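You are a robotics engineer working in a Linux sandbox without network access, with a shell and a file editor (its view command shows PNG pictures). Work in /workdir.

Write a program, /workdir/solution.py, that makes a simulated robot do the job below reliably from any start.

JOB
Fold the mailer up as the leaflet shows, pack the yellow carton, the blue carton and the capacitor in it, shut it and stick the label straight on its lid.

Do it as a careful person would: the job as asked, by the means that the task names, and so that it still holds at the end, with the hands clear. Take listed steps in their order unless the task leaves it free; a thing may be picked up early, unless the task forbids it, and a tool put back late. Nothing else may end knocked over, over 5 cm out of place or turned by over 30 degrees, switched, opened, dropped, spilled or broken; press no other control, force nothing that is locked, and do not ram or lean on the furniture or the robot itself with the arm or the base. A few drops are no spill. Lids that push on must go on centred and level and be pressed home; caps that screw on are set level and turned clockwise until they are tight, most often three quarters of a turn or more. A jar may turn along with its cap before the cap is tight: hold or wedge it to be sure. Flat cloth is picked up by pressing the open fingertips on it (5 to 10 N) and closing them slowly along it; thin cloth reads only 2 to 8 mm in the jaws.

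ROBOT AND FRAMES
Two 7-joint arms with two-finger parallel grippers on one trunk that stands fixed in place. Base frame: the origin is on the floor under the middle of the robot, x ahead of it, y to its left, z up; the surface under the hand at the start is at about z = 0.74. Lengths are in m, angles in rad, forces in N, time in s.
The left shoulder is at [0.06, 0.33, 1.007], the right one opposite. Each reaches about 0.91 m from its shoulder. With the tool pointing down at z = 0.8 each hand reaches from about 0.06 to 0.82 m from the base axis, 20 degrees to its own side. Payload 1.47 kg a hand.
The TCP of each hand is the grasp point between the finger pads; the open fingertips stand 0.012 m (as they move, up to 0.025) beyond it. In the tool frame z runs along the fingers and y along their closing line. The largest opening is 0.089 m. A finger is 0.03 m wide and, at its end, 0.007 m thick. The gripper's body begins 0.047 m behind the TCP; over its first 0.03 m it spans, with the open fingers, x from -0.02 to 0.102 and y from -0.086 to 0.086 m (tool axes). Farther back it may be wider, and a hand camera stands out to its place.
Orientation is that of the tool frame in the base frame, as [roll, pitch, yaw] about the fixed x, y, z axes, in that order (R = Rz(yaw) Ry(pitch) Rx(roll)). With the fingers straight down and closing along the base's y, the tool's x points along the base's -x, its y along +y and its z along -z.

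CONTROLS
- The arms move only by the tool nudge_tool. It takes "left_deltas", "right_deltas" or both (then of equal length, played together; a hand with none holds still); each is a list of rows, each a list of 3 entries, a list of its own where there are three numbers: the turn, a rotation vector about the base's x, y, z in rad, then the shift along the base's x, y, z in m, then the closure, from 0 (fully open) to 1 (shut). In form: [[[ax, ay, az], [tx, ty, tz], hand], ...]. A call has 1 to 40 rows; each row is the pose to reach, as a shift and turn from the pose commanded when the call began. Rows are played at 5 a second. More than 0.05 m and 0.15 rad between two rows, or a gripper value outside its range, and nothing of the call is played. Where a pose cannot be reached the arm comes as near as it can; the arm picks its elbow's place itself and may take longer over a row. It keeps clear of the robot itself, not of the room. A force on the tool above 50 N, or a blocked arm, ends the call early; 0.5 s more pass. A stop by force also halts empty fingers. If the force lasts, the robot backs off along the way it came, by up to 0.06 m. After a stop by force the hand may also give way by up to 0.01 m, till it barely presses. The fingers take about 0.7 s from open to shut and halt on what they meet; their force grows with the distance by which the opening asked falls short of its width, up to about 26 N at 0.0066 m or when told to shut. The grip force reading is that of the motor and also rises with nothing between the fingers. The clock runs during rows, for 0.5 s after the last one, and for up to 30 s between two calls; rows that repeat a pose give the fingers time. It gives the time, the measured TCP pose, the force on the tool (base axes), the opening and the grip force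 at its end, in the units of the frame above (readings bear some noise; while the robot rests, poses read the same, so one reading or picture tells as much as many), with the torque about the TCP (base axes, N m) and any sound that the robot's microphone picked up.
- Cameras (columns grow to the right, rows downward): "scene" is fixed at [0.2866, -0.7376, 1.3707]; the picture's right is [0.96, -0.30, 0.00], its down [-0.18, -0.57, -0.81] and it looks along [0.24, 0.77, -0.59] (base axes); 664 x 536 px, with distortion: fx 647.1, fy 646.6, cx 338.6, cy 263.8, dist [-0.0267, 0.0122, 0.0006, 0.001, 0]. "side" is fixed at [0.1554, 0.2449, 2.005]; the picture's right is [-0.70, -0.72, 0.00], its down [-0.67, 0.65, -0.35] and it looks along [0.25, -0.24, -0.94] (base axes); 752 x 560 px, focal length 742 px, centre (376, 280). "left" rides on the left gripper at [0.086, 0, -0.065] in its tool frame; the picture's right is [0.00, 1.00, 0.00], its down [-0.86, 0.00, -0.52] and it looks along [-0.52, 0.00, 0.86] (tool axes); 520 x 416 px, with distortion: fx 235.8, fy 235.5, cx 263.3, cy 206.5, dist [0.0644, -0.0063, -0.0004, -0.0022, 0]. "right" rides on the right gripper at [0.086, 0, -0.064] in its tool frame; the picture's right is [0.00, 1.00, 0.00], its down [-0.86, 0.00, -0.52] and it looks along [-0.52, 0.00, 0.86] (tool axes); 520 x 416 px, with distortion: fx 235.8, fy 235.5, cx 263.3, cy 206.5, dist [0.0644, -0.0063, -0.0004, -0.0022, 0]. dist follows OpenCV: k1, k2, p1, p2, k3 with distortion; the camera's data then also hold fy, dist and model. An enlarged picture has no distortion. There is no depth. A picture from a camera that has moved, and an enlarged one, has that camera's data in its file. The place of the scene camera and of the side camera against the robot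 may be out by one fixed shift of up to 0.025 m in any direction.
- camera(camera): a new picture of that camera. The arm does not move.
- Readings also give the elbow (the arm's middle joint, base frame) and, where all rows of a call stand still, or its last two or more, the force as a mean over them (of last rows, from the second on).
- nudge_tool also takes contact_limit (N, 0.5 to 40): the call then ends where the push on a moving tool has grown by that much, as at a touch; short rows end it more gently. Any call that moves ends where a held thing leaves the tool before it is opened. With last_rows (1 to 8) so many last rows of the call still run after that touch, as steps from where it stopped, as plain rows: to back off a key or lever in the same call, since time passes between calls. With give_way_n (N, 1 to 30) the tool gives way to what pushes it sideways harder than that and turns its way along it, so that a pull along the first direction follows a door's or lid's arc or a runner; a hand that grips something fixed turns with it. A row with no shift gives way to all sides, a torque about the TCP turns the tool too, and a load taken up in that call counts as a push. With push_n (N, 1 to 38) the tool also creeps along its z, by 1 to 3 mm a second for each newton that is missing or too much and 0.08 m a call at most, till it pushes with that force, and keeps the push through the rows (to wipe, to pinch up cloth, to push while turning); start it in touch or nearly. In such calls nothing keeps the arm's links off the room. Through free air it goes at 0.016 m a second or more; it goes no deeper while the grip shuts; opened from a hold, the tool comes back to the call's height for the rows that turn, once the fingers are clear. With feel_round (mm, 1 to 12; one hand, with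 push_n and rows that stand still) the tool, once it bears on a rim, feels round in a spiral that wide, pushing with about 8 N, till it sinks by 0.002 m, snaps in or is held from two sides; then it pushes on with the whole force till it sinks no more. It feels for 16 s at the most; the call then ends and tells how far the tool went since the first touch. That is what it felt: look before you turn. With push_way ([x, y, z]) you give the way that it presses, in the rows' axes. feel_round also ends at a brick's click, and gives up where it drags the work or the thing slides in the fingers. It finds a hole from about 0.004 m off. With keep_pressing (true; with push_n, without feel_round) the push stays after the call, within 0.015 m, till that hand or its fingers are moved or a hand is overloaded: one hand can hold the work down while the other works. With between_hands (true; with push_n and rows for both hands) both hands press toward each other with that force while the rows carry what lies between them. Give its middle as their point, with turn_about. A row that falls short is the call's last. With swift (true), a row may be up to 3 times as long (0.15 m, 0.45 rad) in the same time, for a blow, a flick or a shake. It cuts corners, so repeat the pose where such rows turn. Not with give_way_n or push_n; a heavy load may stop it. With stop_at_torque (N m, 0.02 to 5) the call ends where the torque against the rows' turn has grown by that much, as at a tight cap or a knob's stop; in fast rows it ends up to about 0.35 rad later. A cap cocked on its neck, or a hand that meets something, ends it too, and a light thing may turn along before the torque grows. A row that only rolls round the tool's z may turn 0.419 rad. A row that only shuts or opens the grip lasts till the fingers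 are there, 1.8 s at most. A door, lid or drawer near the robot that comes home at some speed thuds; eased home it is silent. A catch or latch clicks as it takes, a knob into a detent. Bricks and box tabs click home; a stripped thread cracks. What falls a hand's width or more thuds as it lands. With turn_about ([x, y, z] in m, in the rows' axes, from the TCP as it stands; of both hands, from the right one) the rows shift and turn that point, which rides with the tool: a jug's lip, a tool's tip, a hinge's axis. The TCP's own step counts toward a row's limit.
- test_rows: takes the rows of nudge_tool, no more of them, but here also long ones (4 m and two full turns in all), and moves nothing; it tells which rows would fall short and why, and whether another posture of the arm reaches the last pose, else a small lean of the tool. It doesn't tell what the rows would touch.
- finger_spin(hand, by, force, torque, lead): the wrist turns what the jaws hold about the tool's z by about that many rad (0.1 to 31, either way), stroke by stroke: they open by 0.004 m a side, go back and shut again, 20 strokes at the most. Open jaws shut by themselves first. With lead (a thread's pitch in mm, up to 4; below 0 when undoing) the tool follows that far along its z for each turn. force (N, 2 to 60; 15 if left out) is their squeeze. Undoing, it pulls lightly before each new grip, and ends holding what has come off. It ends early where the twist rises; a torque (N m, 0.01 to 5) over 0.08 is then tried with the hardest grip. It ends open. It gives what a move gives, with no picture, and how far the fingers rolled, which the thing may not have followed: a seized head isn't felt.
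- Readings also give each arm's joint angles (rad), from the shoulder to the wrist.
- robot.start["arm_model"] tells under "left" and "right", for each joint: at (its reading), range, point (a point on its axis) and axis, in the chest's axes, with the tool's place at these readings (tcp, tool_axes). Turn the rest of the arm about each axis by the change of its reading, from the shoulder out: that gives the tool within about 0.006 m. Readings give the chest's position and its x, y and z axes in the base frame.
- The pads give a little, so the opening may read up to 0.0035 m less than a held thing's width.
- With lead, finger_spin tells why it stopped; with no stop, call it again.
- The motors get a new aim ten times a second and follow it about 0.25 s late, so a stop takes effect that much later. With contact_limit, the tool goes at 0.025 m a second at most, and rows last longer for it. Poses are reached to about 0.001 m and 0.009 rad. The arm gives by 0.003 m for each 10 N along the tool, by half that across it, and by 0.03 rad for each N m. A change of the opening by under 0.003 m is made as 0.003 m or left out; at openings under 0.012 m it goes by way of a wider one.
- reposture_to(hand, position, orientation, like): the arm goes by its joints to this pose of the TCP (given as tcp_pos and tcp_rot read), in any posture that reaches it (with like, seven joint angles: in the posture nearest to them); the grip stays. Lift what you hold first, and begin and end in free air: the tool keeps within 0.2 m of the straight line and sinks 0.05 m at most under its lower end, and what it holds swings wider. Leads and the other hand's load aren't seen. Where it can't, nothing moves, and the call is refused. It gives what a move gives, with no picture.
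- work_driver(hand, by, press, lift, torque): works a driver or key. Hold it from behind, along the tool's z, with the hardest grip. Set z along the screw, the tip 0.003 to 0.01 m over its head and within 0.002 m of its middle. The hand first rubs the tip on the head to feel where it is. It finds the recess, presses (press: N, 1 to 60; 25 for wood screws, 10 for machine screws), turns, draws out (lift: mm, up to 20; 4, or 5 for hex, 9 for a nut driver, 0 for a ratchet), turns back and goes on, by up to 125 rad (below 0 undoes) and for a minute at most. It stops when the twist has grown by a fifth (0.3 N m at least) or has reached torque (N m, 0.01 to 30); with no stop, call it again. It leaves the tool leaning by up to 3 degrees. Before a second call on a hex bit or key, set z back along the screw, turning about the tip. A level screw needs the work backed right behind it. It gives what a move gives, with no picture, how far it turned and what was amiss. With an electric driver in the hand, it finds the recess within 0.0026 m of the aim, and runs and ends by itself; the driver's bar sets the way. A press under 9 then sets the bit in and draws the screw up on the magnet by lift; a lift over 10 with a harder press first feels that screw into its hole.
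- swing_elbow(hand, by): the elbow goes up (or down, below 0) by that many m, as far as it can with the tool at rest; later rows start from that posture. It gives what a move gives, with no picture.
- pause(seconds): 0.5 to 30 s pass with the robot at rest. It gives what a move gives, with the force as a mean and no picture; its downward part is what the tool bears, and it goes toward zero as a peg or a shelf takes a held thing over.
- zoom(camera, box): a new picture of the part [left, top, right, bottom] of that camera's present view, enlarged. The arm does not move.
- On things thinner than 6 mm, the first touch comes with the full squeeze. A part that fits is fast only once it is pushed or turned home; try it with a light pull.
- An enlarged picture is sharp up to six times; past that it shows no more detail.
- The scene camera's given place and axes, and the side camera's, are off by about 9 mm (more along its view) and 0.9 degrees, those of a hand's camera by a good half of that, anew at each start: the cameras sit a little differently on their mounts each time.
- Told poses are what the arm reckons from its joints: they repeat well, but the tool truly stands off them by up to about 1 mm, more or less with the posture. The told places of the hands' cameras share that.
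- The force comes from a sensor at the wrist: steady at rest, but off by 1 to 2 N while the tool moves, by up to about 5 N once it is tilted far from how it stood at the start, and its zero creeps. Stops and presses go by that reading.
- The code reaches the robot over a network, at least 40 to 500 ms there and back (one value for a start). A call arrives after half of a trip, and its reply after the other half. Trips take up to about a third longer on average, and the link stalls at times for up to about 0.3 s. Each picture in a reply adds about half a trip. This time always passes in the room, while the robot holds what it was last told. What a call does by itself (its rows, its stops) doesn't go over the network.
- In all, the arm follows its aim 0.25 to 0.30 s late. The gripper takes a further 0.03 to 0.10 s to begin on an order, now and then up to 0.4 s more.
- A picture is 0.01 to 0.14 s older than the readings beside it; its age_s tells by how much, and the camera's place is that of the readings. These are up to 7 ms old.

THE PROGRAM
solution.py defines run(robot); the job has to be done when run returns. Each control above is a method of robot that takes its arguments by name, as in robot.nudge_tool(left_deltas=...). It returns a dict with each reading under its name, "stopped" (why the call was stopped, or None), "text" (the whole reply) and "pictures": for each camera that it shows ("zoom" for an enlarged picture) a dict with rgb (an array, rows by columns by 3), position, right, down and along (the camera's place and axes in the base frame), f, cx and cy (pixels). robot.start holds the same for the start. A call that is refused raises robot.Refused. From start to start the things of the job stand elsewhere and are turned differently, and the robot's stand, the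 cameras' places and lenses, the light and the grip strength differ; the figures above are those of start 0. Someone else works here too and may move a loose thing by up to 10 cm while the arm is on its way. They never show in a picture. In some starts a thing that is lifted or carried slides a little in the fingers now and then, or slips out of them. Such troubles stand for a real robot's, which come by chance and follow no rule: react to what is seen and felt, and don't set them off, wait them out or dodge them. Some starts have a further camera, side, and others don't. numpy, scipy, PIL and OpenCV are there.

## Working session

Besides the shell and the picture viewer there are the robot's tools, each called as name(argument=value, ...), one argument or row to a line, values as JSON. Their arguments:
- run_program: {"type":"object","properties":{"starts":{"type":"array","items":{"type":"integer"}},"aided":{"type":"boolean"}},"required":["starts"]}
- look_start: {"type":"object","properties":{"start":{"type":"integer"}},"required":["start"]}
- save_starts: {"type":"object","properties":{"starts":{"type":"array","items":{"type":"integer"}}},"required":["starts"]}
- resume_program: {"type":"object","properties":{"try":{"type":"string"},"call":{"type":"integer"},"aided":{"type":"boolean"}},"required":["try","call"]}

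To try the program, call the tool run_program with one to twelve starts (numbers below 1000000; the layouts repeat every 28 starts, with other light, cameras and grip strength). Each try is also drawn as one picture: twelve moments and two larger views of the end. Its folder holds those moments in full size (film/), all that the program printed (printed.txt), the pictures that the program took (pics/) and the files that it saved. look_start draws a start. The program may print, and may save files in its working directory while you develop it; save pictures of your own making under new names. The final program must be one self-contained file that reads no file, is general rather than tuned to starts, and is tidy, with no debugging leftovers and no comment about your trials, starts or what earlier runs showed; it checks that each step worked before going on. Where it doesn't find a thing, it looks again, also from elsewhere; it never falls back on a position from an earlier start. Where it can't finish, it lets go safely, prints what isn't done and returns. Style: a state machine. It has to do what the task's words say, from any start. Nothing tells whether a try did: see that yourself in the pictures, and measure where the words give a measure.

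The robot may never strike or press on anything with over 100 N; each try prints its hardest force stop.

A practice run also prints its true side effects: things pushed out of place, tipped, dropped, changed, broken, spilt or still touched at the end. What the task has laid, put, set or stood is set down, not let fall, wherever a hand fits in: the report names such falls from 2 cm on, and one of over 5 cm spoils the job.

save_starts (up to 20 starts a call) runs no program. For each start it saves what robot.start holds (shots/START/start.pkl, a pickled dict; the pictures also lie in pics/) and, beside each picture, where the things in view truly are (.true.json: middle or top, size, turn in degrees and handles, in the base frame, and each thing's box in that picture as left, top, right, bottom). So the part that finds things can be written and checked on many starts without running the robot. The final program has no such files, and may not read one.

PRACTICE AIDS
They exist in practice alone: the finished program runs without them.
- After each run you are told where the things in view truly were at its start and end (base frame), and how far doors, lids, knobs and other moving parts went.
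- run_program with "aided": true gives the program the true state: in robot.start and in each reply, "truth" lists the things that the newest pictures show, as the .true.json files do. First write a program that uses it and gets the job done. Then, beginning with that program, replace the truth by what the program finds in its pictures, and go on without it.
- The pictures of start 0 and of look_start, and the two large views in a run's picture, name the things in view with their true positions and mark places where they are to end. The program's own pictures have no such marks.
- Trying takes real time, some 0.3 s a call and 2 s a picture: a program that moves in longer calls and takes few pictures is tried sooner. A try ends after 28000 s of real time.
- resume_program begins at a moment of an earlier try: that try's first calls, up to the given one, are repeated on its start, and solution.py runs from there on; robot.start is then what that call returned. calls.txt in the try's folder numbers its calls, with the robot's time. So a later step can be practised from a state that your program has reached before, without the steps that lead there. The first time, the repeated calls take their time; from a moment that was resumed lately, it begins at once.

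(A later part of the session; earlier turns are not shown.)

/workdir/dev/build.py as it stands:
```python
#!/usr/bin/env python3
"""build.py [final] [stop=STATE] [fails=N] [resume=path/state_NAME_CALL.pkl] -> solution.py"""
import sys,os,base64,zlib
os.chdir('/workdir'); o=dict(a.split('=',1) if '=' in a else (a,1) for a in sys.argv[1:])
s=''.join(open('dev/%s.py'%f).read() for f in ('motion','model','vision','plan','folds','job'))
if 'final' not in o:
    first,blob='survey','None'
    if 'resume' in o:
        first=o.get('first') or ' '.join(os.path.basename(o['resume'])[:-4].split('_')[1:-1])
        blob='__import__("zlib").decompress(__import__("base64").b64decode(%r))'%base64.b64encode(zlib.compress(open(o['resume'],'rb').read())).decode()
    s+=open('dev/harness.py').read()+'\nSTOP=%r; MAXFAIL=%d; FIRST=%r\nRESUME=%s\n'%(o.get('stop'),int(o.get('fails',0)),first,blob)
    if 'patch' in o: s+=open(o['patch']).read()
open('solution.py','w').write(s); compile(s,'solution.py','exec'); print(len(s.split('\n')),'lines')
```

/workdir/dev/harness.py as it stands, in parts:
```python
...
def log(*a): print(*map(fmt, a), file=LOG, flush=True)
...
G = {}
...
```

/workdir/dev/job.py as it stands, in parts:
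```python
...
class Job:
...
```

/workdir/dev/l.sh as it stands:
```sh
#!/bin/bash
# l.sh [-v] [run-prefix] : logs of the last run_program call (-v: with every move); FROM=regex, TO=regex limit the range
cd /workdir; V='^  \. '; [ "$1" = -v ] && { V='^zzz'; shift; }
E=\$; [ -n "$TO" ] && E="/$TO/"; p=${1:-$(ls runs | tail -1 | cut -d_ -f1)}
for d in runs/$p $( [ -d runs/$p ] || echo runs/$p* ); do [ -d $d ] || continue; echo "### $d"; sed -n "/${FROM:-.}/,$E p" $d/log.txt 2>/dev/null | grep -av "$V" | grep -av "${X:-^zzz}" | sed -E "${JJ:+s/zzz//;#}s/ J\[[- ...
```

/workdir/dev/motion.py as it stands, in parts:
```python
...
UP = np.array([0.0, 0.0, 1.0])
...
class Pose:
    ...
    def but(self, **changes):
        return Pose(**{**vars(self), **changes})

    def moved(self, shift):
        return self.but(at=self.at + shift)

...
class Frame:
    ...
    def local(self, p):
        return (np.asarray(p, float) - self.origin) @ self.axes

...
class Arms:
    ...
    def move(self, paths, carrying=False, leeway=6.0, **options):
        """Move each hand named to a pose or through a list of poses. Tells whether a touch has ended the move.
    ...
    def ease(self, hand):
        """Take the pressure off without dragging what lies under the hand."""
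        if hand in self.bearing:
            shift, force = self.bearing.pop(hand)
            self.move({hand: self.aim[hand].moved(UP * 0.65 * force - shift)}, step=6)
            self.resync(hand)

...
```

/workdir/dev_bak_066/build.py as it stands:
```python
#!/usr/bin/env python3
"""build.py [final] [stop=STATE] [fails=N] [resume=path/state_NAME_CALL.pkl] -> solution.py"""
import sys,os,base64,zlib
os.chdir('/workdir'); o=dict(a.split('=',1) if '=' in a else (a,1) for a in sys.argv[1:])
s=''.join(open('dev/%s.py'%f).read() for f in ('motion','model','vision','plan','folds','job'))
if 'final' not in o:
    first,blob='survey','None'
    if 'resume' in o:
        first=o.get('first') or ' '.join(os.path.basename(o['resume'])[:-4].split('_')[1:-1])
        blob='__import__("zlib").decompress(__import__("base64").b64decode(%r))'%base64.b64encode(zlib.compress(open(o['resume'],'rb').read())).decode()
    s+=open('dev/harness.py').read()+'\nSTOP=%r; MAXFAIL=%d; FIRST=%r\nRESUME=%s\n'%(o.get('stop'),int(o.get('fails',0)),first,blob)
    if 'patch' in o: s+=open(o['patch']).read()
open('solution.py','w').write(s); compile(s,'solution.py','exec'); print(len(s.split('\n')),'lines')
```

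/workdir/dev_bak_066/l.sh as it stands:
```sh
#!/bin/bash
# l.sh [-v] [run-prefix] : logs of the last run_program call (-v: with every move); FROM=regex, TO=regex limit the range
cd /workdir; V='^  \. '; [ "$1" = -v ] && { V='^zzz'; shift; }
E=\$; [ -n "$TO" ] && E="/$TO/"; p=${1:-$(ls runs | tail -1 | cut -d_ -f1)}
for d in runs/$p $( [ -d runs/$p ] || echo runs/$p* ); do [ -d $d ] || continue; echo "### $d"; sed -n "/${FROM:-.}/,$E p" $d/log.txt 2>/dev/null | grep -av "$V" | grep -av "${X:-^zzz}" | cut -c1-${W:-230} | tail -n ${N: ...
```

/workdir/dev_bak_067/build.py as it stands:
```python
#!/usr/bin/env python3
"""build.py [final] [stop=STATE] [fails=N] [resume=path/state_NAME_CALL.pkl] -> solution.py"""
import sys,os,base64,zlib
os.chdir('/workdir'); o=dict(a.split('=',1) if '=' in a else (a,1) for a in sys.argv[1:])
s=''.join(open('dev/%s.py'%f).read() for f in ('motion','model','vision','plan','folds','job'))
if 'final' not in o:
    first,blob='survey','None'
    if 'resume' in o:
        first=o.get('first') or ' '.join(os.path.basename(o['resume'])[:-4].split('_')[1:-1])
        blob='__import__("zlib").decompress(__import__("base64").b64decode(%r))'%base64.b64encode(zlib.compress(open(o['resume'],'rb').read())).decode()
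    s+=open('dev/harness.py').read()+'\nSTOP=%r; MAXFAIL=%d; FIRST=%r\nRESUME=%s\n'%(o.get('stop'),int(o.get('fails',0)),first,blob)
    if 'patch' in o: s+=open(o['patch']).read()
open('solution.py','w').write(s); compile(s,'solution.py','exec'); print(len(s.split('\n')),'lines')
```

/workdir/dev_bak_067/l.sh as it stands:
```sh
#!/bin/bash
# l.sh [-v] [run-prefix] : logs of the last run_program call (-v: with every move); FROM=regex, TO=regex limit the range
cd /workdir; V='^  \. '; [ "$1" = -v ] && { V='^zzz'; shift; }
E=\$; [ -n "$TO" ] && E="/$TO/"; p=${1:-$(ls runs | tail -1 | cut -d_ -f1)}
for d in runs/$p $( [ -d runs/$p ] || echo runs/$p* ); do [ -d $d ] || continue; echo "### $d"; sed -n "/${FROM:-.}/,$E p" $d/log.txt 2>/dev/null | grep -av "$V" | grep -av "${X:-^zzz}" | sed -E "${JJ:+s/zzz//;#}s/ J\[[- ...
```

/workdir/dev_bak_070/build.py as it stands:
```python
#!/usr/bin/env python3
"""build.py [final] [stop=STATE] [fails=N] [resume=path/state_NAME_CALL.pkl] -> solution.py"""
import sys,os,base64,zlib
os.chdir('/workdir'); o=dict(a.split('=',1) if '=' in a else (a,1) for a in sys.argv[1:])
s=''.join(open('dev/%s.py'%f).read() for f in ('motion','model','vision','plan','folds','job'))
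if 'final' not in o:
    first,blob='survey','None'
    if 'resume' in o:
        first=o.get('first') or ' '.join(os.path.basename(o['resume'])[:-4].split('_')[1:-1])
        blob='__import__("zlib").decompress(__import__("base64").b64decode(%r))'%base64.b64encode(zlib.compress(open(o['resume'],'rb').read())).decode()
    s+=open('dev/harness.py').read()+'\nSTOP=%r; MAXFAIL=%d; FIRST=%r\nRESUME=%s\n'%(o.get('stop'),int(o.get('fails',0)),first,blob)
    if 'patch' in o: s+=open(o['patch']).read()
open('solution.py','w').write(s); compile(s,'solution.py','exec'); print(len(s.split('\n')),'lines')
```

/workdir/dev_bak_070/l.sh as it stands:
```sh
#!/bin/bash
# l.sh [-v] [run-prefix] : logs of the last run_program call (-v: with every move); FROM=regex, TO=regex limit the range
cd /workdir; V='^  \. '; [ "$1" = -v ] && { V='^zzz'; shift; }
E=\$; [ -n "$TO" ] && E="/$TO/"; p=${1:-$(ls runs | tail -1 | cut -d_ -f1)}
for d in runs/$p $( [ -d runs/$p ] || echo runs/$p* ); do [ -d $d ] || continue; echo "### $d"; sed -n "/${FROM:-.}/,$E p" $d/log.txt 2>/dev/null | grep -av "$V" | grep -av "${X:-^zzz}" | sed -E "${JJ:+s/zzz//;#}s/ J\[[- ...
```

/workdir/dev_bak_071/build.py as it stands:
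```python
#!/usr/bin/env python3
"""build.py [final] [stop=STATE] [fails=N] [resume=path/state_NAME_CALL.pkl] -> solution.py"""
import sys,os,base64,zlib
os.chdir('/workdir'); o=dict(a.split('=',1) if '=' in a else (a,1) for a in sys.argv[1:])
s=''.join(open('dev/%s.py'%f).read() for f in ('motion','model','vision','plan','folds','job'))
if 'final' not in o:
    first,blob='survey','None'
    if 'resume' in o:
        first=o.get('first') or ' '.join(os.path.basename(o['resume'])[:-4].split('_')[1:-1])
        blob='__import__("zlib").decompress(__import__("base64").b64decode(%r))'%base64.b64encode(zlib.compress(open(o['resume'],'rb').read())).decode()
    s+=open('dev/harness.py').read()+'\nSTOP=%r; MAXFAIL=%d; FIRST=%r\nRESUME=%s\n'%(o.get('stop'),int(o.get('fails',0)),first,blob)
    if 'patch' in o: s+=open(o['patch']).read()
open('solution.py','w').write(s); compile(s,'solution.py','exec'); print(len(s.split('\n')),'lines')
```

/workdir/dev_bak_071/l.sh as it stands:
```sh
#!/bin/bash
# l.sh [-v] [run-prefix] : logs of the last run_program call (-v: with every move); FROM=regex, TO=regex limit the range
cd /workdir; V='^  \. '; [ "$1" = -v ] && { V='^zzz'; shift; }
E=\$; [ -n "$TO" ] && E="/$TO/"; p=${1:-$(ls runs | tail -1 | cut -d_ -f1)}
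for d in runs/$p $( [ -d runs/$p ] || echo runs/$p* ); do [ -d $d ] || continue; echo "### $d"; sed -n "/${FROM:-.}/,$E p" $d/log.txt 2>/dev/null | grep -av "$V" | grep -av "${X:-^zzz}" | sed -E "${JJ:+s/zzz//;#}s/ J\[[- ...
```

```bash
cd /workdir; FROM='== shut' N=90 W=240 dev/l.sh -v 073_start55
```

```text
### runs/073_start55
== shut call 452 t998 real1612 J [-41,-30,45,133,43,60,82] [157,-40,-116,125,-78,29,-86]
  . 454 t1002 shut_lid l [-37.7,68.3,178.3] [-0.2,1.3,0.9] g88.8 r [62.6,-56.1,57.2] [-0.4,-0.6,11.6] g0.0 | tuck=55 lid=4 M [-0.2,1.9,0.5] 
  . 455 t1004 shut_lid l [-37.5,48.4,142.6] [0,0.1,5.2] g89.3 r [62.6,-56.1,57.2] [-0.4,-0.4,11.4] g0.0 | tuck=108 lid=12 M [-0.2,1.9,0.5] 
  . 456 t1006 shut_lid l [-37.8,24.5,130.9] [0.7,0.8,3] g31.7 r [62.7,-56,57.1] [-0.3,-0.7,11.5] g0.0 | tuck=128 lid=9 M [-0.2,1.9,0.5] 
  . 457 t1012 shut_lid l [-38.9,-28.7,78.2] [-0.3,0.5,1.9] g31.2 r [62.7,-56.5,56.9] [-0.4,-1.1,10] g0.0 | tuck=116 lid=67 
  . 458 t1015 shut_lid l [-37.7,-61.8,81.2] [-0.1,3.4,2.4] g88.8 r [63.1,-57.1,56.3] [0.8,-2.4,11] g0.0 | tuck=103 lid=72 Rtop=93 Rin=86 
  . 459 t1016 ease r [63,-55.1,57.5] [0.7,-1.4,1.3] g0.0 | M [-1.1,1.9,2.5] 
  . 460 t1017 shut_lid r [82.6,-85.1,77.6] [-0.2,-0.4,0.4] g0.0 | M [-1.2,0.9,2.5] 
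  . 461 t1018 back_out r [95.4,-98.5,118] [-0.3,0.1,0.6] g0.0 | M [-1.2,0.9,2.5] 
  . 462 t1020 rise r [95.2,-97.8,240.7] [-0.2,-0.2,0.7] g0.0 | M [-1.2,0.9,2.5] 
  . 463 t1022 rest r [241,-59.3,259.5] [-0.3,-0.2,0.5] g0.0 | M [-1.2,0.9,2.5] 
  . 464 t1024 shut_lid l [-37.9,-66.7,54.9] [-0.6,4.2,10.3] g89.9 | tuck=88 lid=91 B=91 M [-1.6,-4,3.5] 
  . 465 t1026 shut_lid l [-38.8,-71.3,169.6] [0.1,1.2,0.2] g88.8 | M [-2.6,-3.9,3.5] 
  . 466 t1032 view_from l [-94.5,-45.6,258.4] [-0.2,0.7,0.5] g0.0 r [106.5,-16.4,259] [0,0.3,0.8] g0.0 | M [-2.6,-3.9,3.5] 
  look 468 lr sup 0.74 err [0.3,0.3,0] lid=91/91 moved [-2.1,-3.7,3.5]
== peel call 468 t1032 real1672 J [65,-31,-46,134,-15,49,126] [85,3,-55,112,20,50,100]
  . 469 t1035 view_from l [-220.1,-102.5,259.4] [0.3,1,0.5] g0.0 r [396.2,-145.2,184] [-0.4,-0.3,0.7] g88.8 | 
  item 470 labe sup 1.00 err [0.2,0.1,0.3]
  . 471 t1037 rest l [-220.1,-102.4,259.4] [0.1,1.1,0.4] g0.0 r [238.9,-70.1,260.2] [-0.3,-0.4,0.4] g0.0 | 
  . repo 472 r 0 [85,-6,-58,111,-5,73,89] [33,-3,-9,111,-0,72,-67] 3.8s
  reach 473 find_posture 7 right hand : row 2, 3, 4, 5, 6, 7, 8 (row 2: the arm would meet the robot's body; short by 0.038 m and 0.262 rad; another posture of the arm reaches the last pose)
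  reach 474 find_posture 1 right hand : row 2 (row 2: the arm would meet the robot's body; short by 0.012 m and 0.07 rad; another posture of the arm reaches the last pose)
  . 476 t1045 peel_label r [430.1,-164.1,113.9] [-0.5,-0.3,0.6] g30.4 | LAB [433.1,-105.8,76] yaw-4 tilt 0 
  . 477 t1047 peel_label r [433.2,-125.4,75] [-0.1,-0.2,0.4] g30.4 | LAB [433.1,-105.8,76] yaw-4 tilt 0 
  . 478 t1050 peel_label r [433,-123.9,81.3] [-1.7,6.1,5.3] g0.3 | LAB [433.1,-105.8,76] yaw-4 tilt 0 
  . 479 t1054 peel_label r [432.7,-127.2,135.9] [-0.3,0.1,0.7] g0.3 | LAB [432.2,-115.7,120] yaw-4 tilt 62 
  . 480 t1055 peel_label r [432.6,-127.8,185.9] [-0,-0.3,0.5] g0.3 | LAB [432.2,-115.7,170] yaw-4 tilt 62 
== stick call 480 t1055 real1705 J [55,-36,-41,131,-23,79,123] [17,-43,-38,171,-78,9,-39]
  . 482 t1060 stick_label r [20.1,-22.2,147.5] [-0.4,-0.2,0.4] g0.3 | LAB [19.3,-6.1,136] yaw-0 tilt 46 
  . 483 t1064 stick_label r [20.7,-21.5,71.7] [-0,-0.1,0.7] g0.3 | LAB [19.6,-2.1,66] yaw-0 tilt 16 
  . 484 t1066 view_from l [71.2,-0.2,197.7] [0.7,0.4,0.3] g0.0 | 
  laid 485 sup 0.99 [-1.3,-0.9,-0.4,17.5] true [-0.4,-2.1,-0]
  . 487 t1072 pin l [19.7,20.2,64] [0,1.3,0.6] g0.0 | 
  . 488 t1075 bear l [19.2,18.8,60.9] [-0.7,-0.4,7.9] g0.0 | 
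  . 489 t1076 stick_label l [19.2,18.8,61] [-0.4,0.1,7.5] g0.0 r [21.1,-22,75.6] [-0.1,-0,0.5] g9.9 | LAB [19.5,-3.1,63] yaw-0 tilt 15 
  . 490 t1079 stick_label l [19.2,18.9,61] [-0,0.7,6.7] g0.0 r [20.9,-50,76.8] [-0.4,0,0.4] g9.9 | LAB [19.5,-3.1,60] yaw-0 tilt 3 
  . 491 t1081 stick_label l [19.4,19,60.9] [-1.1,-1.1,9.1] g0.0 r [20.4,-120.4,217.4] [-0.1,0,0.5] g9.9 | LAB [19.5,-3.1,60] yaw-0 tilt 3 
  . 492 t1082 ease l [19.9,20.2,61.8] [0.1,1.2,0.5] g0.0 | 
  . 493 t1084 back_out l [20.1,19.7,106.8] [0.1,1.1,0.5] g0.0 | 
  . 494 t1085 rise l [20,20,240.2] [0,1.4,0.5] g0.0 | 
  . 495 t1088 rest l [-220.5,-102.8,259.9] [0.4,1.2,0.7] g0.0 | 
  . repo 496 r 0 [64,1,6,135,-92,57,42] [23,-3,2,111,-0,72,109] 2.6s
== smooth call 496 t1090 real1768 J [59,-38,-44,130,-25,80,122] [23,-3,2,111,-0,72,109]
  . 498 t1093 smooth_label l [9.9,26.7,168.9] [0.1,0.9,0.5] g0.0 | LAB [12.6,9.6,154] yaw-7 tilt 48 
  . 500 t1107 smooth_label l [30.1,-27.5,69] [0.2,1.3,0.5] g0.0 | M [-1.3,-20.3,-5] LAB [30.8,-35.2,59] yaw10 tilt 3 
  . 501 t1108 back_out l [29.4,-27.1,114.6] [0.2,1.2,0.4] g0.0 | M [-1.3,-20.3,-5] 
  . 502 t1110 rise l [29.9,-26.9,240.6] [0.2,1.1,0.4] g0.0 | Ltop=88 M [-1.3,-20.3,-5] 
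  . 503 t1112 rest l [-219.9,-102.8,260.3] [0.2,1.1,0.4] g0.0 | Lin=91 M [-1.3,-20.3,-5] 
  . 504 t1114 view_from l [-98.3,-39.9,258.7] [-0.4,0.7,0.7] g0.0 r [103.8,-23.9,259.4] [-0.5,-0.1,0.4] g0.0 | M [-1.3,-20.3,-5] 
  look 506 lr sup 0.75 err [-0.7,-2.3,0.6] lid=84/92 moved [-4,-22.4,-4.4]
!! smooth: the lid has come open
  . 507 t1116 rest l [-209.7,-97,260] [0.1,0.8,0.6] g0.0 | M [0.7,2.3,-0.6] 
  . 508 t1118 rest r [245.7,-29.8,260.3] [-0.3,0.2,0.5] g0.0 | M [0.7,2.3,-0.6] 
== smooth call 508 t1118 real1804 J [64,-41,-46,130,-29,82,129] [22,-3,2,111,1,72,105]
  . 509 t1120 view_from l [-93.4,-47.2,259.2] [-0.2,0.5,0.4] g0.0 r [106.9,-16,259.3] [-0.2,0.1,0.6] g0.0 | M [0.7,2.3,-0.6] 
  look 511 lr sup 0.73 err [-0.8,-2.2,0.8] lid=84/92 moved [-0.1,0.1,0.2]
  . 512 t1122 smooth_label r [245.5,-30.2,260.6] [-0.1,0,0.8] g0.0 | M [0.8,2.2,-0.8] LAB [35.7,-10.3,59] yaw14 tilt 3 
  . 514 t1126 smooth_label l [9.7,26.7,169.2] [0.2,1,0.5] g0.0 | M [0.8,2.2,-0.8] LAB [35.7,-10.3,59] yaw14 tilt 3 
  . 516 t1140 smooth_label l [29.9,-27,69] [0.1,1.2,0.7] g0.0 | M [0.8,2.2,-0.8] LAB [36.7,-9.3,59] yaw14 tilt 3 
  . 517 t1141 back_out l [29.1,-26.9,113.9] [0.1,1.1,0.7] g0.0 | M [0.8,2.2,-0.8] 
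  . 518 t1142 rise l [29.6,-26.9,240] [0.2,1,0.6] g0.0 | M [0.8,2.2,-0.8] 
  . 519 t1145 rest l [-209.5,-95.6,260.2] [0.4,1.2,0.7] g0.0 | M [0.8,2.2,-0.8] 
  . 520 t1147 view_from l [-93.7,-46.8,258.7] [-0.2,0.6,0.8] g0.0 r [105.7,-16.2,259.5] [-0.2,-0.3,0.4] g0.0 | M [0.8,2.2,-0.8] 
  look 522 lr sup 0.60 err [-0.1,-0.1,0.1] lid=91/92 moved [0.8,2.1,-0.7]
  . 523 t1151 view_from l [71.4,-0.6,197.8] [1.1,0.6,0.6] g0.0 r [244.8,-29.5,260.5] [-0.3,-0.1,0.4] g0.0 | 
  laid 524 sup 1.00 [11.7,-11.4,14.7,22.1] true [16.1,-10.9,14.9]
  . 525 t1154 rest l [-208.6,-101.3,259.6] [0.5,1.3,0.5] g0.0 r [244.8,-29.5,260.6] [-0.1,-0.1,0.6] g0.0 | 
!! The label sticks 16 mm and 15 degrees off its place.
!! The mailer is folded, packed, shut and labelled.
== end call 525 t1154 real1844
18:51:26
```

```bash
cd /workdir; ls runs/073_start55 | grep -v '^d0\|^state' ; ls runs/073_start55/pics | tail -20; ls runs/073_start55/film; tail -45 runs/073_start55/calls.txt | cut -c1-200 | head -22
```

```text
calls.txt
film
film.png
log.txt
pics
printed.txt
solution.py
522_zoom.json
522_zoom.png
524_zoom.json
524_zoom.png
540_zoom.json
540_zoom.png
561_zoom.json
561_zoom.png
562_zoom.json
562_zoom.png
566_zoom.json
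566_zoom.png
567_zoom.json
567_zoom.png
577_zoom.json
577_zoom.png
578_zoom.json
578_zoom.png
581_zoom.json
581_zoom.png
00_0s.png
01_45s.png
02_85s.png
03_128s.png
04_183s.png
05_263s.png
06_418s.png
07_576s.png
08_751s.png
09_883s.png
10_1037s.png
11_1154s.png
481 1055.4 s test_rows
482 1060.0 s nudge_tool
483 1063.6 s nudge_tool
484 1066.5 s nudge_tool
485 1066.6 s zoom
486 1066.7 s test_rows
487 1072.5 s nudge_tool
488 1074.7 s nudge_tool
489 1076.1 s nudge_tool
490 1078.8 s nudge_tool
491 1081.4 s nudge_tool
492 1082.4 s nudge_tool
493 1083.6 s nudge_tool
494 1085.2 s nudge_tool
495 1087.6 s nudge_tool
496 1090.2 s reposture_to
497 1090.2 s test_rows
498 1093.0 s nudge_tool
499 1101.6 s nudge_tool
500 1106.8 s nudge_tool
501 1108.0 s nudge_tool
502 1109.5 s nudge_tool
```

```bash
cd /workdir; for s in 28 41 44 47 50; do FROM='== stick' TO='== smooth' N=18 W=200 X='rise\|rest\|back_out\|repo\|view_from' dev/l.sh -v 073_start$s | grep -a 'laid\|bear\|stick_label l\|ease'; done
```

```text
  laid 411 sup 0.99 [0.2,0.7,-0.9,16.4] true [0.9,-0.3,-1.4]
  . 414 t910 bear l [19.9,19.1,61] [-0.3,-1.6,7.7] g0.0 | 
  . 415 t911 stick_label l [19.9,19.1,60.9] [-0.1,-1.5,7.7] g0.0 r [19.7,-21.8,75.2] [0,0.4,-0.1] g9.9 | LAB [20.9,-1.3,63] yaw-1 tilt 13 
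  . 416 t914 stick_label l [19.9,19.2,60.9] [-0,-1.5,7.7] g0.0 r [20,-49.8,76] [-0,0.6,-0.3] g9.9 | LAB [20.9,-1.3,60] yaw-1 tilt 3 
  . 417 t916 stick_label l [19.9,19.2,60.9] [-0.3,-1.3,7.6] g0.0 r [19.9,-120.4,217] [0.4,0.4,-0.3] g9.9 | LAB [20.9,-1.3,60] yaw-1 tilt 3 
  . 418 t918 ease l [19.9,20,61.3] [0,-0.5,0.7] g0.0 | 
  laid 384 sup 1.00 [-2.2,-1.1,-0.1,14.7] true [-1.6,-2,-0.2]
  . 387 t982 bear l [19.6,19.8,60.8] [-1.2,-3.6,7.8] g0.0 | 
  . 388 t983 stick_label l [19.6,20,60.8] [-0.9,-3.1,7.2] g0.0 r [20.7,-22.8,75.2] [0.3,-0.4,-0.3] g9.9 | LAB [18.4,-2,62] yaw-0 tilt 11 
  . 389 t986 stick_label l [19.8,20,60.8] [-0.9,-2.9,7.2] g0.0 r [20.5,-50.7,76.2] [0.1,-0.5,-0.3] g9.9 | LAB [18.4,-2,60] yaw-0 tilt 3 
  . 390 t989 stick_label l [19.7,20.1,60.8] [-1.5,-2.1,8.5] g0.0 r [20.5,-120.6,217.2] [0.4,-0.2,-0.4] g9.9 | LAB [18.4,-2,60] yaw-0 tilt 3 
  . 391 t990 ease l [20.2,21,60.9] [-0.6,-1.5,-0.1] g0.0 | 
  laid 409 sup 0.97 [0.2,-0.9,-1.1,15.7] true [0.3,-3.1,-1.7]
  . 412 t911 bear l [19.9,19.4,61.2] [-1.2,-1.6,7.7] g0.0 | M [0.2,-1.7,0.3] 
  . 413 t912 stick_label l [19.9,19.5,61.2] [-0.9,-1.2,7.3] g0.0 r [20.2,-22.3,75.4] [0.4,-0.2,-2.7] g10.0 | M [0.2,-1.7,0.3] LAB [20.3,-3.1,63] yaw-2 tilt 14 
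  . 414 t915 stick_label l [19.9,19.5,61.2] [-0.9,-1.4,7.4] g0.0 r [20,-50.4,76.3] [0.3,-0.1,-2.7] g10.0 | M [0.2,-1.7,0.3] LAB [20.3,-3.1,60] yaw-2 tilt 3 
  . 415 t918 stick_label l [20.1,19.6,61.2] [-0.9,-1.3,7.5] g0.0 r [19.8,-120.6,217] [0.3,-0.1,-2.8] g10.0 | M [0.2,-1.7,0.3] LAB [20.3,-3.1,60] yaw-2 tilt 3 
  . 416 t919 ease l [20.4,20.3,61.4] [0.7,1,1.6] g0.0 | M [0.2,-1.7,0.3] 
  laid 389 sup 0.99 [-2.2,0.2,0.1,15.4] true [-1.2,-0.9,0.5]
  . 392 t1002 bear l [19.2,19.4,61.2] [-1.3,-0.2,8.1] g0.0 | M [-0.5,-1.7,0.5] 
  . 393 t1003 stick_label l [19.2,19.4,61.1] [-1.5,-0.4,8.7] g0.0 r [19.8,-22.1,74.8] [-0.6,-0.7,-0.8] g10.0 | M [-0.5,-1.7,0.5] LAB [18.8,-0.9,63] yaw-1 tilt 12 
  . 394 t1006 stick_label l [19.2,19.5,61.2] [-1.9,-0.8,8.8] g0.0 r [19.6,-50.7,75.8] [-0.6,-0.7,-0.9] g10.0 | M [-0.5,-1.7,0.5] LAB [18.8,-0.9,60] yaw-1 tilt 3 
  . 395 t1010 stick_label l [19.3,19.5,61.2] [-1.5,-0.5,8.8] g0.0 r [19.6,-120.1,216.4] [-0.6,-0.8,-0.9] g10.0 | M [0.5,-1.9,0.5] LAB [18.8,-0.9,60] yaw-1 tilt 3 
  . 396 t1011 ease l [20.5,19.9,62] [-0.7,0.4,0.3] g0.0 | M [0.5,-1.9,0.5] 
  laid 399 sup 1.00 [-0.5,-0.3,-0.2,16.4] true [-1,-0.4,0.3]
  . 402 t1018 bear l [19.7,19,61.1] [-1.5,-2.1,8.2] g0.0 | 
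  . 403 t1020 stick_label l [19.7,19,61.1] [-1.3,-1.8,8] g0.0 r [20.2,-21.8,75.5] [-0.3,-0.8,-0] g10.0 | LAB [19,-0.4,63] yaw0 tilt 14 
  . 404 t1023 stick_label l [19.7,19,61.1] [-1.2,-1.6,7.9] g0.0 r [19.8,-49.3,76.5] [0,-0.6,0] g10.0 | LAB [18.9,-1.4,60] yaw0 tilt 3 
  . 405 t1026 stick_label l [19.7,19.1,61.1] [-1.4,-1.7,7.8] g0.0 r [20.3,-119.8,216.4] [-0.3,-0.7,0] g10.0 | LAB [18.9,-1.4,60] yaw0 tilt 3 
  . 406 t1027 ease l [20.4,19.8,61.4] [-0.2,-0.2,0.1] g0.0 | 
```

```bash
cd /workdir; cat dev/plan.py
```

```text
# ---------------------------------------------------------------- room on the table
MIDDLE = np.array([0.0, 45.0, 0.0])
FRONT_EDGE = np.array([-30.0, -HALF_V - WALL, 0.0])
BLANK = [panel[3] for panel in PANELS.values()]
# Where the hands pass below the top of an item, and below the top of the feeder, while they fold.
LOW_WORK = [rectangle(560, 80), rectangle(70, 70, -100, 225)]
HIGH_WORK = [rectangle(680, 170, 0, -28), rectangle(520, 60, 0, 80), rectangle(160, 110, -155, 222)]
# Points of the blank on which a fingertip can drag it.
HANDLES = np.array([(s * u, v, CARD) for s in (-1, 1) for u, v in
                    ((182, 20), (182, -20), (104, -78), (104, 78), (98, 168), (35, 238), (50, -85))])


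def probe_points(outlines):
    """Points along the border of these outlines and, more thinly, inside them."""
    mask = cv2.morphologyEx(stamp(outlines, 0, 400), cv2.MORPH_CLOSE, disc(3))
    border = max(cv2.findContours(mask, cv2.RETR_EXTERNAL, cv2.CHAIN_APPROX_NONE)[0], key=len)[::7, 0, ::-1]
    inside = 18 * np.argwhere(cv2.erode(mask, disc(6))[::18, ::18])
    corners = cv2.convexHull(np.vstack(outlines).astype(np.float32))[:, 0]
    return np.vstack([(np.vstack([border, inside]) - len(mask) // 2) * CELL, corners])


def spread(places, points):
    """Points of the mailer's frame on the table, for an array of places (x, y, yaw)."""
    c, s = cos(places[..., 2:]), sin(places[..., 2:])
    u, v = np.asarray(points, float)[:, :2].T
    return np.stack([places[..., :1] + c * u - s * v, places[..., 1:2] + s * u + c * v], axis=-1)


def cells_of(outlines, places):
    """The cells of the table's grid that these outlines cover at any of these places."""
    return paint([(points - GRID[0, 0])[:, ::-1] / CELL for outline in outlines
                  for points in spread(np.reshape(places, (-1, 3)), outline)], GRID.shape[:2]) > 0


def distance_to(cells):
    return np.minimum(cv2.distanceTransform((~cells).astype(np.uint8), cv2.DIST_L2, 5), 500) * CELL


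def lookup(field, points):
    index = np.clip(np.round((points[..., :2] - GRID[0, 0]) / CELL).astype(int), 0, np.array(field.shape) - 1)
    return field[index[..., 0], index[..., 1]]


def lack(value, wanted):
    return np.maximum(wanted - value, 0)


def footprint(items):
    cells = np.zeros(GRID.shape[:2], bool)
    for item in items:
        cells |= cells_of([rectangle(*item.size[:2])], frame_values(item.frame))
    return cells


def drag_lean(hand, points):
    """How far a dragging hand leans toward its shoulder, for reach. Close by it leans away, so that it does not dig in."""
    return np.interp(np.linalg.norm((points - shoulder(hand))[..., :2], axis=-1), [400, 600, 720], [-20, 0, 22])


def hand_outline(lean, gap):
    """Points round a hand as seen from above, x toward its camera, to which side it leans."""
    body = gap / 2 + 44
    points = [(0, gap / 2 + 12, 0), (-16, body, 60), (16, body, 60), (-37, 50, 80), (37, 50, 80), (0, 50, 140),
              (-55, 17, 120), (-45, 30, 210), (45, 30, 210), (70, 20, 100), (106, 20, 83), (106, 20, 118)]
    return np.array([(x * cos(lean) + z * sin(lean), s * y) for x, y, z in points for s in (-1, 1)])


def detours(first, last, spots):
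    """Ways from one place (x, y, turn) to another by each of these spots, turning on the way or on the spot."""
    swing, share = last[2] - first[2], np.linspace(0, 1, 7)[1:, None]
    for early, late in ((0.5, 0.5), (0.0, 1.0)):
        a, b = (np.c_[spots, np.full(len(spots), first[2] + k * swing)][:, None] for k in (early, late))
        turning = np.linspace(0, 1, 2 + int(abs(swing) * (late - early) / 8))[1:, None]
        length = np.linalg.norm(spots - first[:2], axis=1) + np.linalg.norm(spots - last[:2], axis=1) + 50 * late
        yield length, np.concatenate([first + (a - first) * share, a + (b - a) * turning, b + (last - b) * share], axis=1)


class Table:
    """What is known of the free room on the table."""

    def __init__(self, edge, clutter, label):
        self.edge = edge
        feeder = cells_of([FEEDER, LABEL], frame_values(label.frame))
        clutter = clutter & (GRID[..., 0] > edge + 20) & (distance_to(feeder) > 45)
        _, parts, stats, _ = cv2.connectedComponentsWithStats(clutter.astype(np.uint8))
        self.room = distance_to(clutter & (stats[parts, cv2.CC_STAT_AREA] > 250) | feeder)

    def work_place(self, mailer, items):
        """Where to fold: facing the robot, on the table, within reach and with room for the hands."""
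        places = np.stack(np.meshgrid(np.arange(self.edge + 60, 640, 8), np.arange(-150, 300, 10),
                                      np.arange(-120, -50, 3)), axis=-1).reshape(-1, 3).astype(float)
        x, y, yaw = places.T
        askew = np.abs(yaw + 90 - 0.9 * np.degrees(np.arctan2(y, x)))
        cost = 1.2 * askew + 3 * lack(4, askew) + 0.1 * np.abs(y)
        cost += 4 * lack(np.abs(spread(places, [FRONT_EDGE])[:, 0, 0] - self.edge - 3), 20)
        cost += 0.6 * lack(x, 490) + 0.1 * lack(490, x) + 0.03 * np.hypot(*(places[:, :2] - mailer.frame.origin[:2]).T)
        room = lookup(self.room, spread(places, probe_points(BLANK + HIGH_WORK)))
        cost += 3 * lack(room.min(1), 16) + 50 * (room == 0).sum(1)
        cost += 3 * lack(spread(places, [(-86, -52), (86, -52), (165, -20)])[..., 0].min(1), self.edge + 20)
        for hand, point, lean in (('left', (-62, 226), (-45, -5)), ('right', (18, 85), (28, 0))):
            tip = np.c_[spread(places, [point])[:, 0], np.full(len(x), TABLE_Z + 15)]
            pointing = Pose(UP, 0, lean).axes[:, 2]
            pointing = np.c_[spread(places * [0, 0, 1], [pointing])[:, 0], np.full(len(x), pointing[2])]
            cost += 3 * overreach(hand, tip, pointing)
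        taken = distance_to(stamp(BLANK + LOW_WORK, 0, 400) > 0)
        for item in items:
            way = item.frame.origin[:2] - places[:, :2]
            local = np.c_[way[:, 0] * cos(yaw) + way[:, 1] * sin(yaw), way[:, 1] * cos(yaw) - way[:, 0] * sin(yaw)]
            cost += 5 * (lookup(taken, local + 400 + GRID[0, 0]) < 50)
        return Frame(*places[cost.argmin()])

    def farther_out(self, place):
        """The place, moved away from the chest as far as there is room, for work with the fingers pointing forward."""
        spots = place.world(np.outer(np.arange(0, lack(place.origin[0], 505) + 1, 10), (0, 1, 0)))
        places = np.c_[spots[:, :2], np.full(len(spots), place.yaw)]
        free = lookup(self.room, spread(places, probe_points([rectangle(260, 200)]))).min(1) > 8
        return Frame(*places[max(np.cumprod(free).sum() - 1, 0)])

    def route(self, start, goal, items):
        """Places through which to drag the blank: to some spot, round on that spot, and on to the goal."""
        first, last = (np.r_[frame.world(MIDDLE)[:2], frame.yaw] for frame in (start, goal))
        spots = np.vstack([(first[:2] + last[:2]) / 2, GRID[::4, ::4].reshape(-1, 2)])
        spots = spots[(spots[:, 0] > self.edge + 90) & (spots[:, 0] < 700) & (lookup(self.room, spots) > 150)]
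        outline, item_room = probe_points(BLANK) - MIDDLE[:2], distance_to(footprint(items))
        allowed = min(14, lookup(self.room, spread(first, outline)).min())
        best, short = (np.inf, None), wrap(last[2] - first[2])
        for swing in [short] + [short - 360 * np.sign(short)] * int(abs(short) > 120):
            for length, ways in detours(first, np.r_[last[:2], first[2] + swing], spots):
                points = spread(ways, outline)
                room = lookup(self.room, points)
                cost = 0.5 * abs(swing) + 0.2 * length + 4 * lack(room, allowed).max(2).sum(1) + 50 * (room == 0).sum((1, 2))
                cost += 0.03 * lack(points[..., 0], self.edge - 30).max(2).sum(1)
                cost += 0.3 * lack(lookup(item_room, points), 15).max(2).sum(1)
                if cost.min() < best[0]:
                    best = cost.min(), np.vstack([first, ways[cost.argmin()]])
        way = best[1]
        length = np.r_[0, np.cumsum(np.linalg.norm(np.diff(way, axis=0) * [1, 1, 3], axis=1) + 1e-6)]
        way = np.array([np.interp(np.linspace(0, length[-1], 2 + int(length[-1] / 10)), length, w) for w in way.T]).T
        return np.c_[spread(way, [-MIDDLE])[:, 0], way[:, 2]]

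    def stroke(self, route):
        """Poses of both hands that drag the blank along as much of its route as one hold allows."""
        points = spread(route, HANDLES)
        points = np.dstack([points, np.full(points.shape[:2], TABLE_Z + CARD)])
        usable = {}
        for hand, s in SIDES.items():
            way, lean = heading(hand, points), drag_lean(hand, points)
            pointing = np.dstack([cos(way) * sin(lean), sin(way) * sin(lean), -cos(lean)])
            camera = points[..., :2] + 90 * np.dstack([cos(way - s * 105), sin(way - s * 105)])
            usable[hand] = ((points[..., 0] > self.edge + 12) & (overreach(hand, points, pointing) == 0)
                            & (lookup(self.room, points - 75 * pointing) > 62)
                            & (lookup(self.room, points) > 25) & (lookup(self.room, camera) > 25))
        apart = points[:, :, None] - points[:, None]
        good = usable['left'][:, :, None] & usable['right'][:, None] & (apart[..., 1] > 150)
        good[np.abs(route[:, 2] - route[0, 2]) > 40] = False
        steps = np.cumprod(good, axis=0).sum(0)
        pair = np.unravel_index(np.argmax(steps + np.linalg.norm(apart[0], axis=-1) / 150 * (steps > 1)), steps.shape)
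        if steps[pair] < 2:
            raise Setback('the hands find no hold by which to drag the blank')
        stroke = {}
        for hand, k in zip(HANDS, pair):
            track = points[:steps[pair], k]
            way, lean = heading(hand, track.mean(0)), drag_lean(hand, track)
            stroke[hand] = [Pose(p, way - 90 * SIDES[hand], (-a * cos(way), -a * sin(way))) for p, a in zip(track, lean)]
        return stroke

    def parking_place(self, hand, taken, others, near):
        """A free spot for an item, easy to reach and close to `near`."""
        spots = np.dstack([GRID, np.full(GRID.shape[:2], TABLE_Z + 8)])
        cost = np.linalg.norm(GRID - near[:2], axis=2) + 30 * lack(distance_to(taken), 58)
        cost += 20 * lack(self.room, 62) + 20 * lack(GRID[..., 0], self.edge + 45)
        cost += 15 * lack(distance_to(footprint(others)), 62) + 10 * overreach(hand, spots + (spots - shoulder(hand)) * [0.04, 0.04, 0], -UP)
        return spots[np.unravel_index(cost.argmin(), cost.shape)]

    def carry_way(self, hand, start, end, tall_room):
        """Poses that take a held item low over the table to the place and spin of `end`."""
        first, last = (np.r_[pose.at[:2], pose.spin] for pose in (start, end))
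        lean = start.lean @ (cos(start.spin), sin(start.spin))
        spots = np.vstack([(first + last)[:2] / 2, GRID[::4, ::4].reshape(-1, 2)])
        best = np.inf, None
        for length, ways in detours(first, last, spots[np.linalg.norm(spots - spots[0], axis=1) < 280]):
            tips = np.dstack([ways[..., :2], np.full(ways.shape[:2], start.at[2])])
            pointing = -np.dstack([sin(lean) * cos(ways[..., 2]), sin(lean) * sin(ways[..., 2]), 0 * tips[..., 0] + cos(lean)])
            trouble = 3 * lack(lookup(tall_room, spread(ways, hand_outline(lean, start.gap))), 25).max(2)
            trouble += lack(lookup(self.room, ways), 50) + lack(ways[..., 0], self.edge + 35) + overreach(hand, tips, pointing)
            cost = 0.1 * length + trouble.sum(1) + 5 * trouble.max(1)
            if cost.min() < best[0]:
                best = cost.min(), ways[cost.argmin()]
        return [start.but(at=(x, y, start.at[2]), spin=spin, lean=(lean * cos(spin), lean * sin(spin))) for x, y, spin in best[1]]

    def grasp(self, hand, item, others, tall_room, for_packing):
        """The cost and pose of the best grasp of an item, and whether it can go into the mailer like that."""
        options, item_room = [], distance_to(footprint(others))
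        for quarter in range(4):
            width = item.size[1 - quarter % 2]
            middle = heading(hand, item.frame.origin)
            spin = middle + wrap(item.frame.yaw + 90 * quarter - middle)
            place = np.r_[item.frame.origin[:2], spin]
            fingers = spread(place, rectangle(20, width + 28))
            for lean in (PACK_LEAN, 20, 0, -20, -38, 35):
                pose = Pose(item.frame.world((0, 0, 5 + 15 * abs(sin(lean)))), spin,
                            lean * np.array([cos(spin), sin(spin)]), width + 16)
                outline = spread(place, hand_outline(lean, pose.gap))
                packable = width <= min(item.size[:2]) + 1 and lean in (PACK_LEAN, 20)
                cost = 0.1 * abs(lean - PACK_LEAN) + 3 * lack(168, abs(spin - middle))
                cost += 0.03 * abs(spin - (FACING[hand] - 90 if for_packing else middle))
                cost += 0.1 * width + 0.03 * np.linalg.norm(pose.at - shoulder(hand))
                cost += 3 * overreach(hand, pose.at, pose.axes[:, 2]) + 4 * lack(lookup(item_room, fingers).min(), 12)
                cost += 3 * lack(lookup(self.room, fingers).min(), 20) + 4 * lack(lookup(tall_room, outline).min(), 22)
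                cost += 2 * lack(lookup(self.room, outline).min(), 10) * (lean > 20)
                options.append((cost + 25 * (for_packing and not packable), pose, packable))
        return min(options, key=lambda option: option[0])
```

```bash
cd /workdir; FROM='== yellow' TO='reach 410' N=100 W=200 X='rest\|repo\|view_from' dev/l.sh -v 073_start48 | grep -av 'meet the other' | cut -c1-190
```

```text
### runs/073_start48
== yellow call 280 t624 real1107 J [26,-27,-9,139,12,51,101] [47,-15,-12,130,7,44,121]
  . 281 t626 fetch r [237.6,-76.6,259.1] [-0.4,-0.7,-0.9] g0.0 | 
  reach 282 fetch 6 left hand : row 10, 11, 12, 13, 14, 15 (row 10: the arm would meet the robot's body; short by 0.0 m and 0.105 rad; another posture of the arm reaches the last pose)
  . 286 t637 fetch l [-252,213.8,88.6] [0.4,0.7,0.1] g52.1 | 
  item 287 yell sup 1.00 err [-0.2,0.4,0.1]
  . 288 t638 fetch l [-265,216.3,39.6] [0.2,0.9,0.3] g52.1 | 
  . 289 t640 fetch l [-265.2,216.5,8] [0.4,0.9,0.1] g52.1 | 
  . 290 t642 fetch l [-265.7,216.7,7.7] [0.2,0.7,0.2] g29.3 | 
!! yellow: the yellow carton is not between the fingers
  . 291 t643 back_out l [-257.1,215.1,52.3] [0.3,0.8,0.2] g29.3 | 
  . 292 t645 rise l [-256.4,203.7,241.4] [0.4,0.7,0.2] g29.3 | 
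== yellow call 294 t648 real1134 J [62,-45,-41,134,-28,84,-67] [43,-23,-13,129,-5,73,123]
  look 297 lr sup 0.98 err [-0.7,0.1,0.4] moved [0,-0.2,-0]
  . 298 t654 fetch r [236.8,-76.4,259] [-0.4,-0.6,-0.9] g0.0 | 
  reach 299 fetch 6 left hand : row 10, 11, 12, 13, 14, 15 (row 10: the arm would meet the robot's body; short by 0.0 m and 0.122 rad; another posture of the arm reaches the last pose)
  . 303 t664 fetch l [-251.8,213.9,87.6] [0.3,0.7,0.3] g52.1 | 
  item 304 yell sup 0.00 err [79.2,-0.8,5.1]
  . 305 t666 rise l [-250.9,203,240.1] [0.4,0.5,0.2] g52.1 | 
  item 311 yell sup 0.77 err [-0.6,-0.4,0.6]
  reach 312 fetch 5 left hand : row 11, 12, 13, 14, 15 (row 11: the arm would meet the robot's body; short by 0.329 m and 0.244 rad; another posture of the arm reaches the last pose)
  . 316 t691 fetch l [-330,229.7,88.3] [0.4,0.7,0.1] g52.1 | 
  item 317 yell sup 1.00 err [-0.3,0,0.1]
  . 318 t693 fetch l [-343,232.8,39.5] [0.5,0.7,0.3] g52.1 | 
  . 319 t695 fetch l [-342.9,232.8,7.9] [0.3,0.7,0] g52.1 | 
  . 320 t697 fetch l [-342.8,232.9,7.9] [0.2,0.8,-0.1] g35.9 | 
  . 321 t704 put_down l [-23,-3.9,76.1] [0.1,0.8,0] g35.9 | 
  . 322 t707 put_down l [-22.7,-3.1,11.9] [0.1,0.9,0] g35.9 | 
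  . 323 t708 put_down l [-22.7,-3.2,11.6] [0,0.8,0.4] g42.0 | 
  . 324 t710 put_down l [-22.5,-3.3,43] [0.3,0.7,0.2] g42.0 | 
  . 325 t711 reach_in l [9.9,-5.6,42.3] [0.3,0.6,0.4] g0.0 | 
  . 326 t713 reach_in l [9.5,-5.4,14.3] [0.1,0.8,0.3] g0.0 | 
  . 327 t716 reach_in l [-18.1,-5.3,13.9] [0.3,0.9,0.2] g0.0 | 
  . 328 t717 reach_in l [-18,-4.9,44.5] [0.3,0.9,0.1] g0.0 | 
  . 329 t718 look_inside l [-17.9,-20.2,104.5] [0.2,0.9,0.4] g0.0 | 
  . 330 t720 rise l [-17.7,-20.1,239.8] [0.1,0.7,0.3] g0.0 | 
  item 332 yell sup 0.76 err [-0.3,-2.1,-0.4]
== blue call 332 t726 real1215 J [34,3,8,109,-13,72,132] [44,-23,-14,130,-6,73,123]
  . 336 t737 fetch l [-322.2,38.6,88.7] [0.3,0.9,0.1] g56.4 | 
  item 337 blue sup 1.00 err [0.2,0.1,-0.4]
  . 338 t738 fetch l [-327.2,50.9,39.6] [0.4,0.7,0.2] g56.4 | 
  . 339 t741 fetch l [-327.2,51.7,7.1] [0.3,0.8,0.3] g56.4 | 
  . 340 t742 fetch l [-327.5,51.2,7.4] [0.3,0.8,-0.5] g40.1 | 
  . 341 t749 put_down l [22.9,-3.4,75.6] [0.2,0.9,-0.2] g40.1 | 
  . 342 t752 put_down l [22.9,-3,11.1] [0.2,1,0] g40.1 | 
  . 343 t753 put_down l [23,-3.4,10.7] [0.3,0.7,0.6] g46.4 | 
  . 344 t754 put_down l [22.7,-3,42.7] [0,0.8,0.3] g46.4 | 
  . 345 t756 reach_in l [-10.9,-5.9,41.7] [0.2,0.8,0.3] g0.0 | 
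  . 346 t758 reach_in l [-10.9,-5.6,13.8] [0.3,0.8,0.4] g0.0 | 
  . 347 t760 reach_in l [13.4,-5.2,13.7] [0.3,0.7,0.3] g0.0 | 
  . 348 t762 reach_in l [13.5,-5.6,43.6] [0.2,0.8,0.2] g0.0 | 
  . 349 t763 look_inside l [13.3,-20.6,104] [0,0.8,0.4] g0.0 | 
  . 350 t764 rise l [13.5,-20.2,239.5] [0.2,0.6,0.4] g0.0 | 
  item 354 blue sup 0.90 err [0.2,0.5,0]
== capacitor call 354 t774 real1264 J [13,3,29,110,-14,72,133] [44,-23,-14,130,-6,73,123]
  . 358 t785 fetch l [-249.5,97.9,88.2] [0.3,0.7,0.3] g45.6 | 
  item 359 capa sup 0.83 err [-0.6,-0.7,0.2]
  . 360 t787 fetch l [-260.1,107.3,41.8] [0.1,0.8,0] g45.6 | 
  . 361 t789 fetch l [-259.9,107,10.2] [0.3,0.7,0.1] g45.6 | 
  . 362 t791 fetch l [-260,107.2,11.1] [0.6,1.1,0.2] g30.0 | 
  * 363 t794 put_down l [-186.4,-1.9,37.1] [0,1,0.3] g22.8 | stopped in row 15 (left hand): the held thing left the tool
!! capacitor: stopped in row 15 (left hand): the held thing left the tool; the commanded pose is now the measured one
  . 364 t795 back_out l [-186.6,-9.6,81.7] [0.4,0.9,0.2] g22.8 | 
  . 365 t797 rise l [-186.1,-9.8,239.3] [0.3,0.7,0] g22.8 | 
== capacitor call 367 t800 real1292 J [64,-46,-42,134,-29,84,-121] [44,-23,-14,130,-6,73,123]
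  look 370 lr sup 1.00 err [-0.4,0.1,0.4] moved [0.4,0.1,-0]
  . 371 t806 fetch l [-222.9,-113.2,260.4] [0.2,0.9,0.2] g0.0 | 
== capacitor call 400 t844 real1345 J [8,-31,-2,136,-1,75,96] [97,-39,-51,127,-31,84,-120]
  look 403 lr sup 1.00 err [-0.8,0.2,0.3] moved [-0.4,0,-0]
  . 404 t850 fetch l [-222.1,-113.7,259.6] [0.3,0.9,0.3] g0.0 | 
18:52:18
```

```bash
cd /workdir
cat > /tmp/p.py <<'E'

def lab(tag):
    r = G['r']; z = r.zoom(camera='scene', box=[150, 100, 600, 460]); t = r.T['label']; F = G['job'].mailer.frame
    log('LAB', tag, r.calls, 'label' in r.fresh, F.local(1000 * np.array(t['centre'])), {k: v for k, v in t.items() if k not in ('name', 'centre', 'box')})
_bo = Job.back_out
def back_out(self, hand):
    if hand == 'left' and not G.get('seen'):
        G['seen'] = 1
        lab('before'); self.arms.ease(hand); lab('eased')
        for k in range(4):
            self.arms.move({hand: self.arms.aim[hand].moved(UP * 8)}); lab('up'); log(self.arms.reply['text'][:600])
        self.arms.move({hand: self.arms.aim[hand].but(gap=20)}); lab('open')
        raise Halt
    _bo(self, hand)
Job.back_out = back_out
E
python3 dev/build.py resume=runs/073_start55/state_stick_480.pkl patch=/tmp/p.py
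```

```text
2114 lines
```

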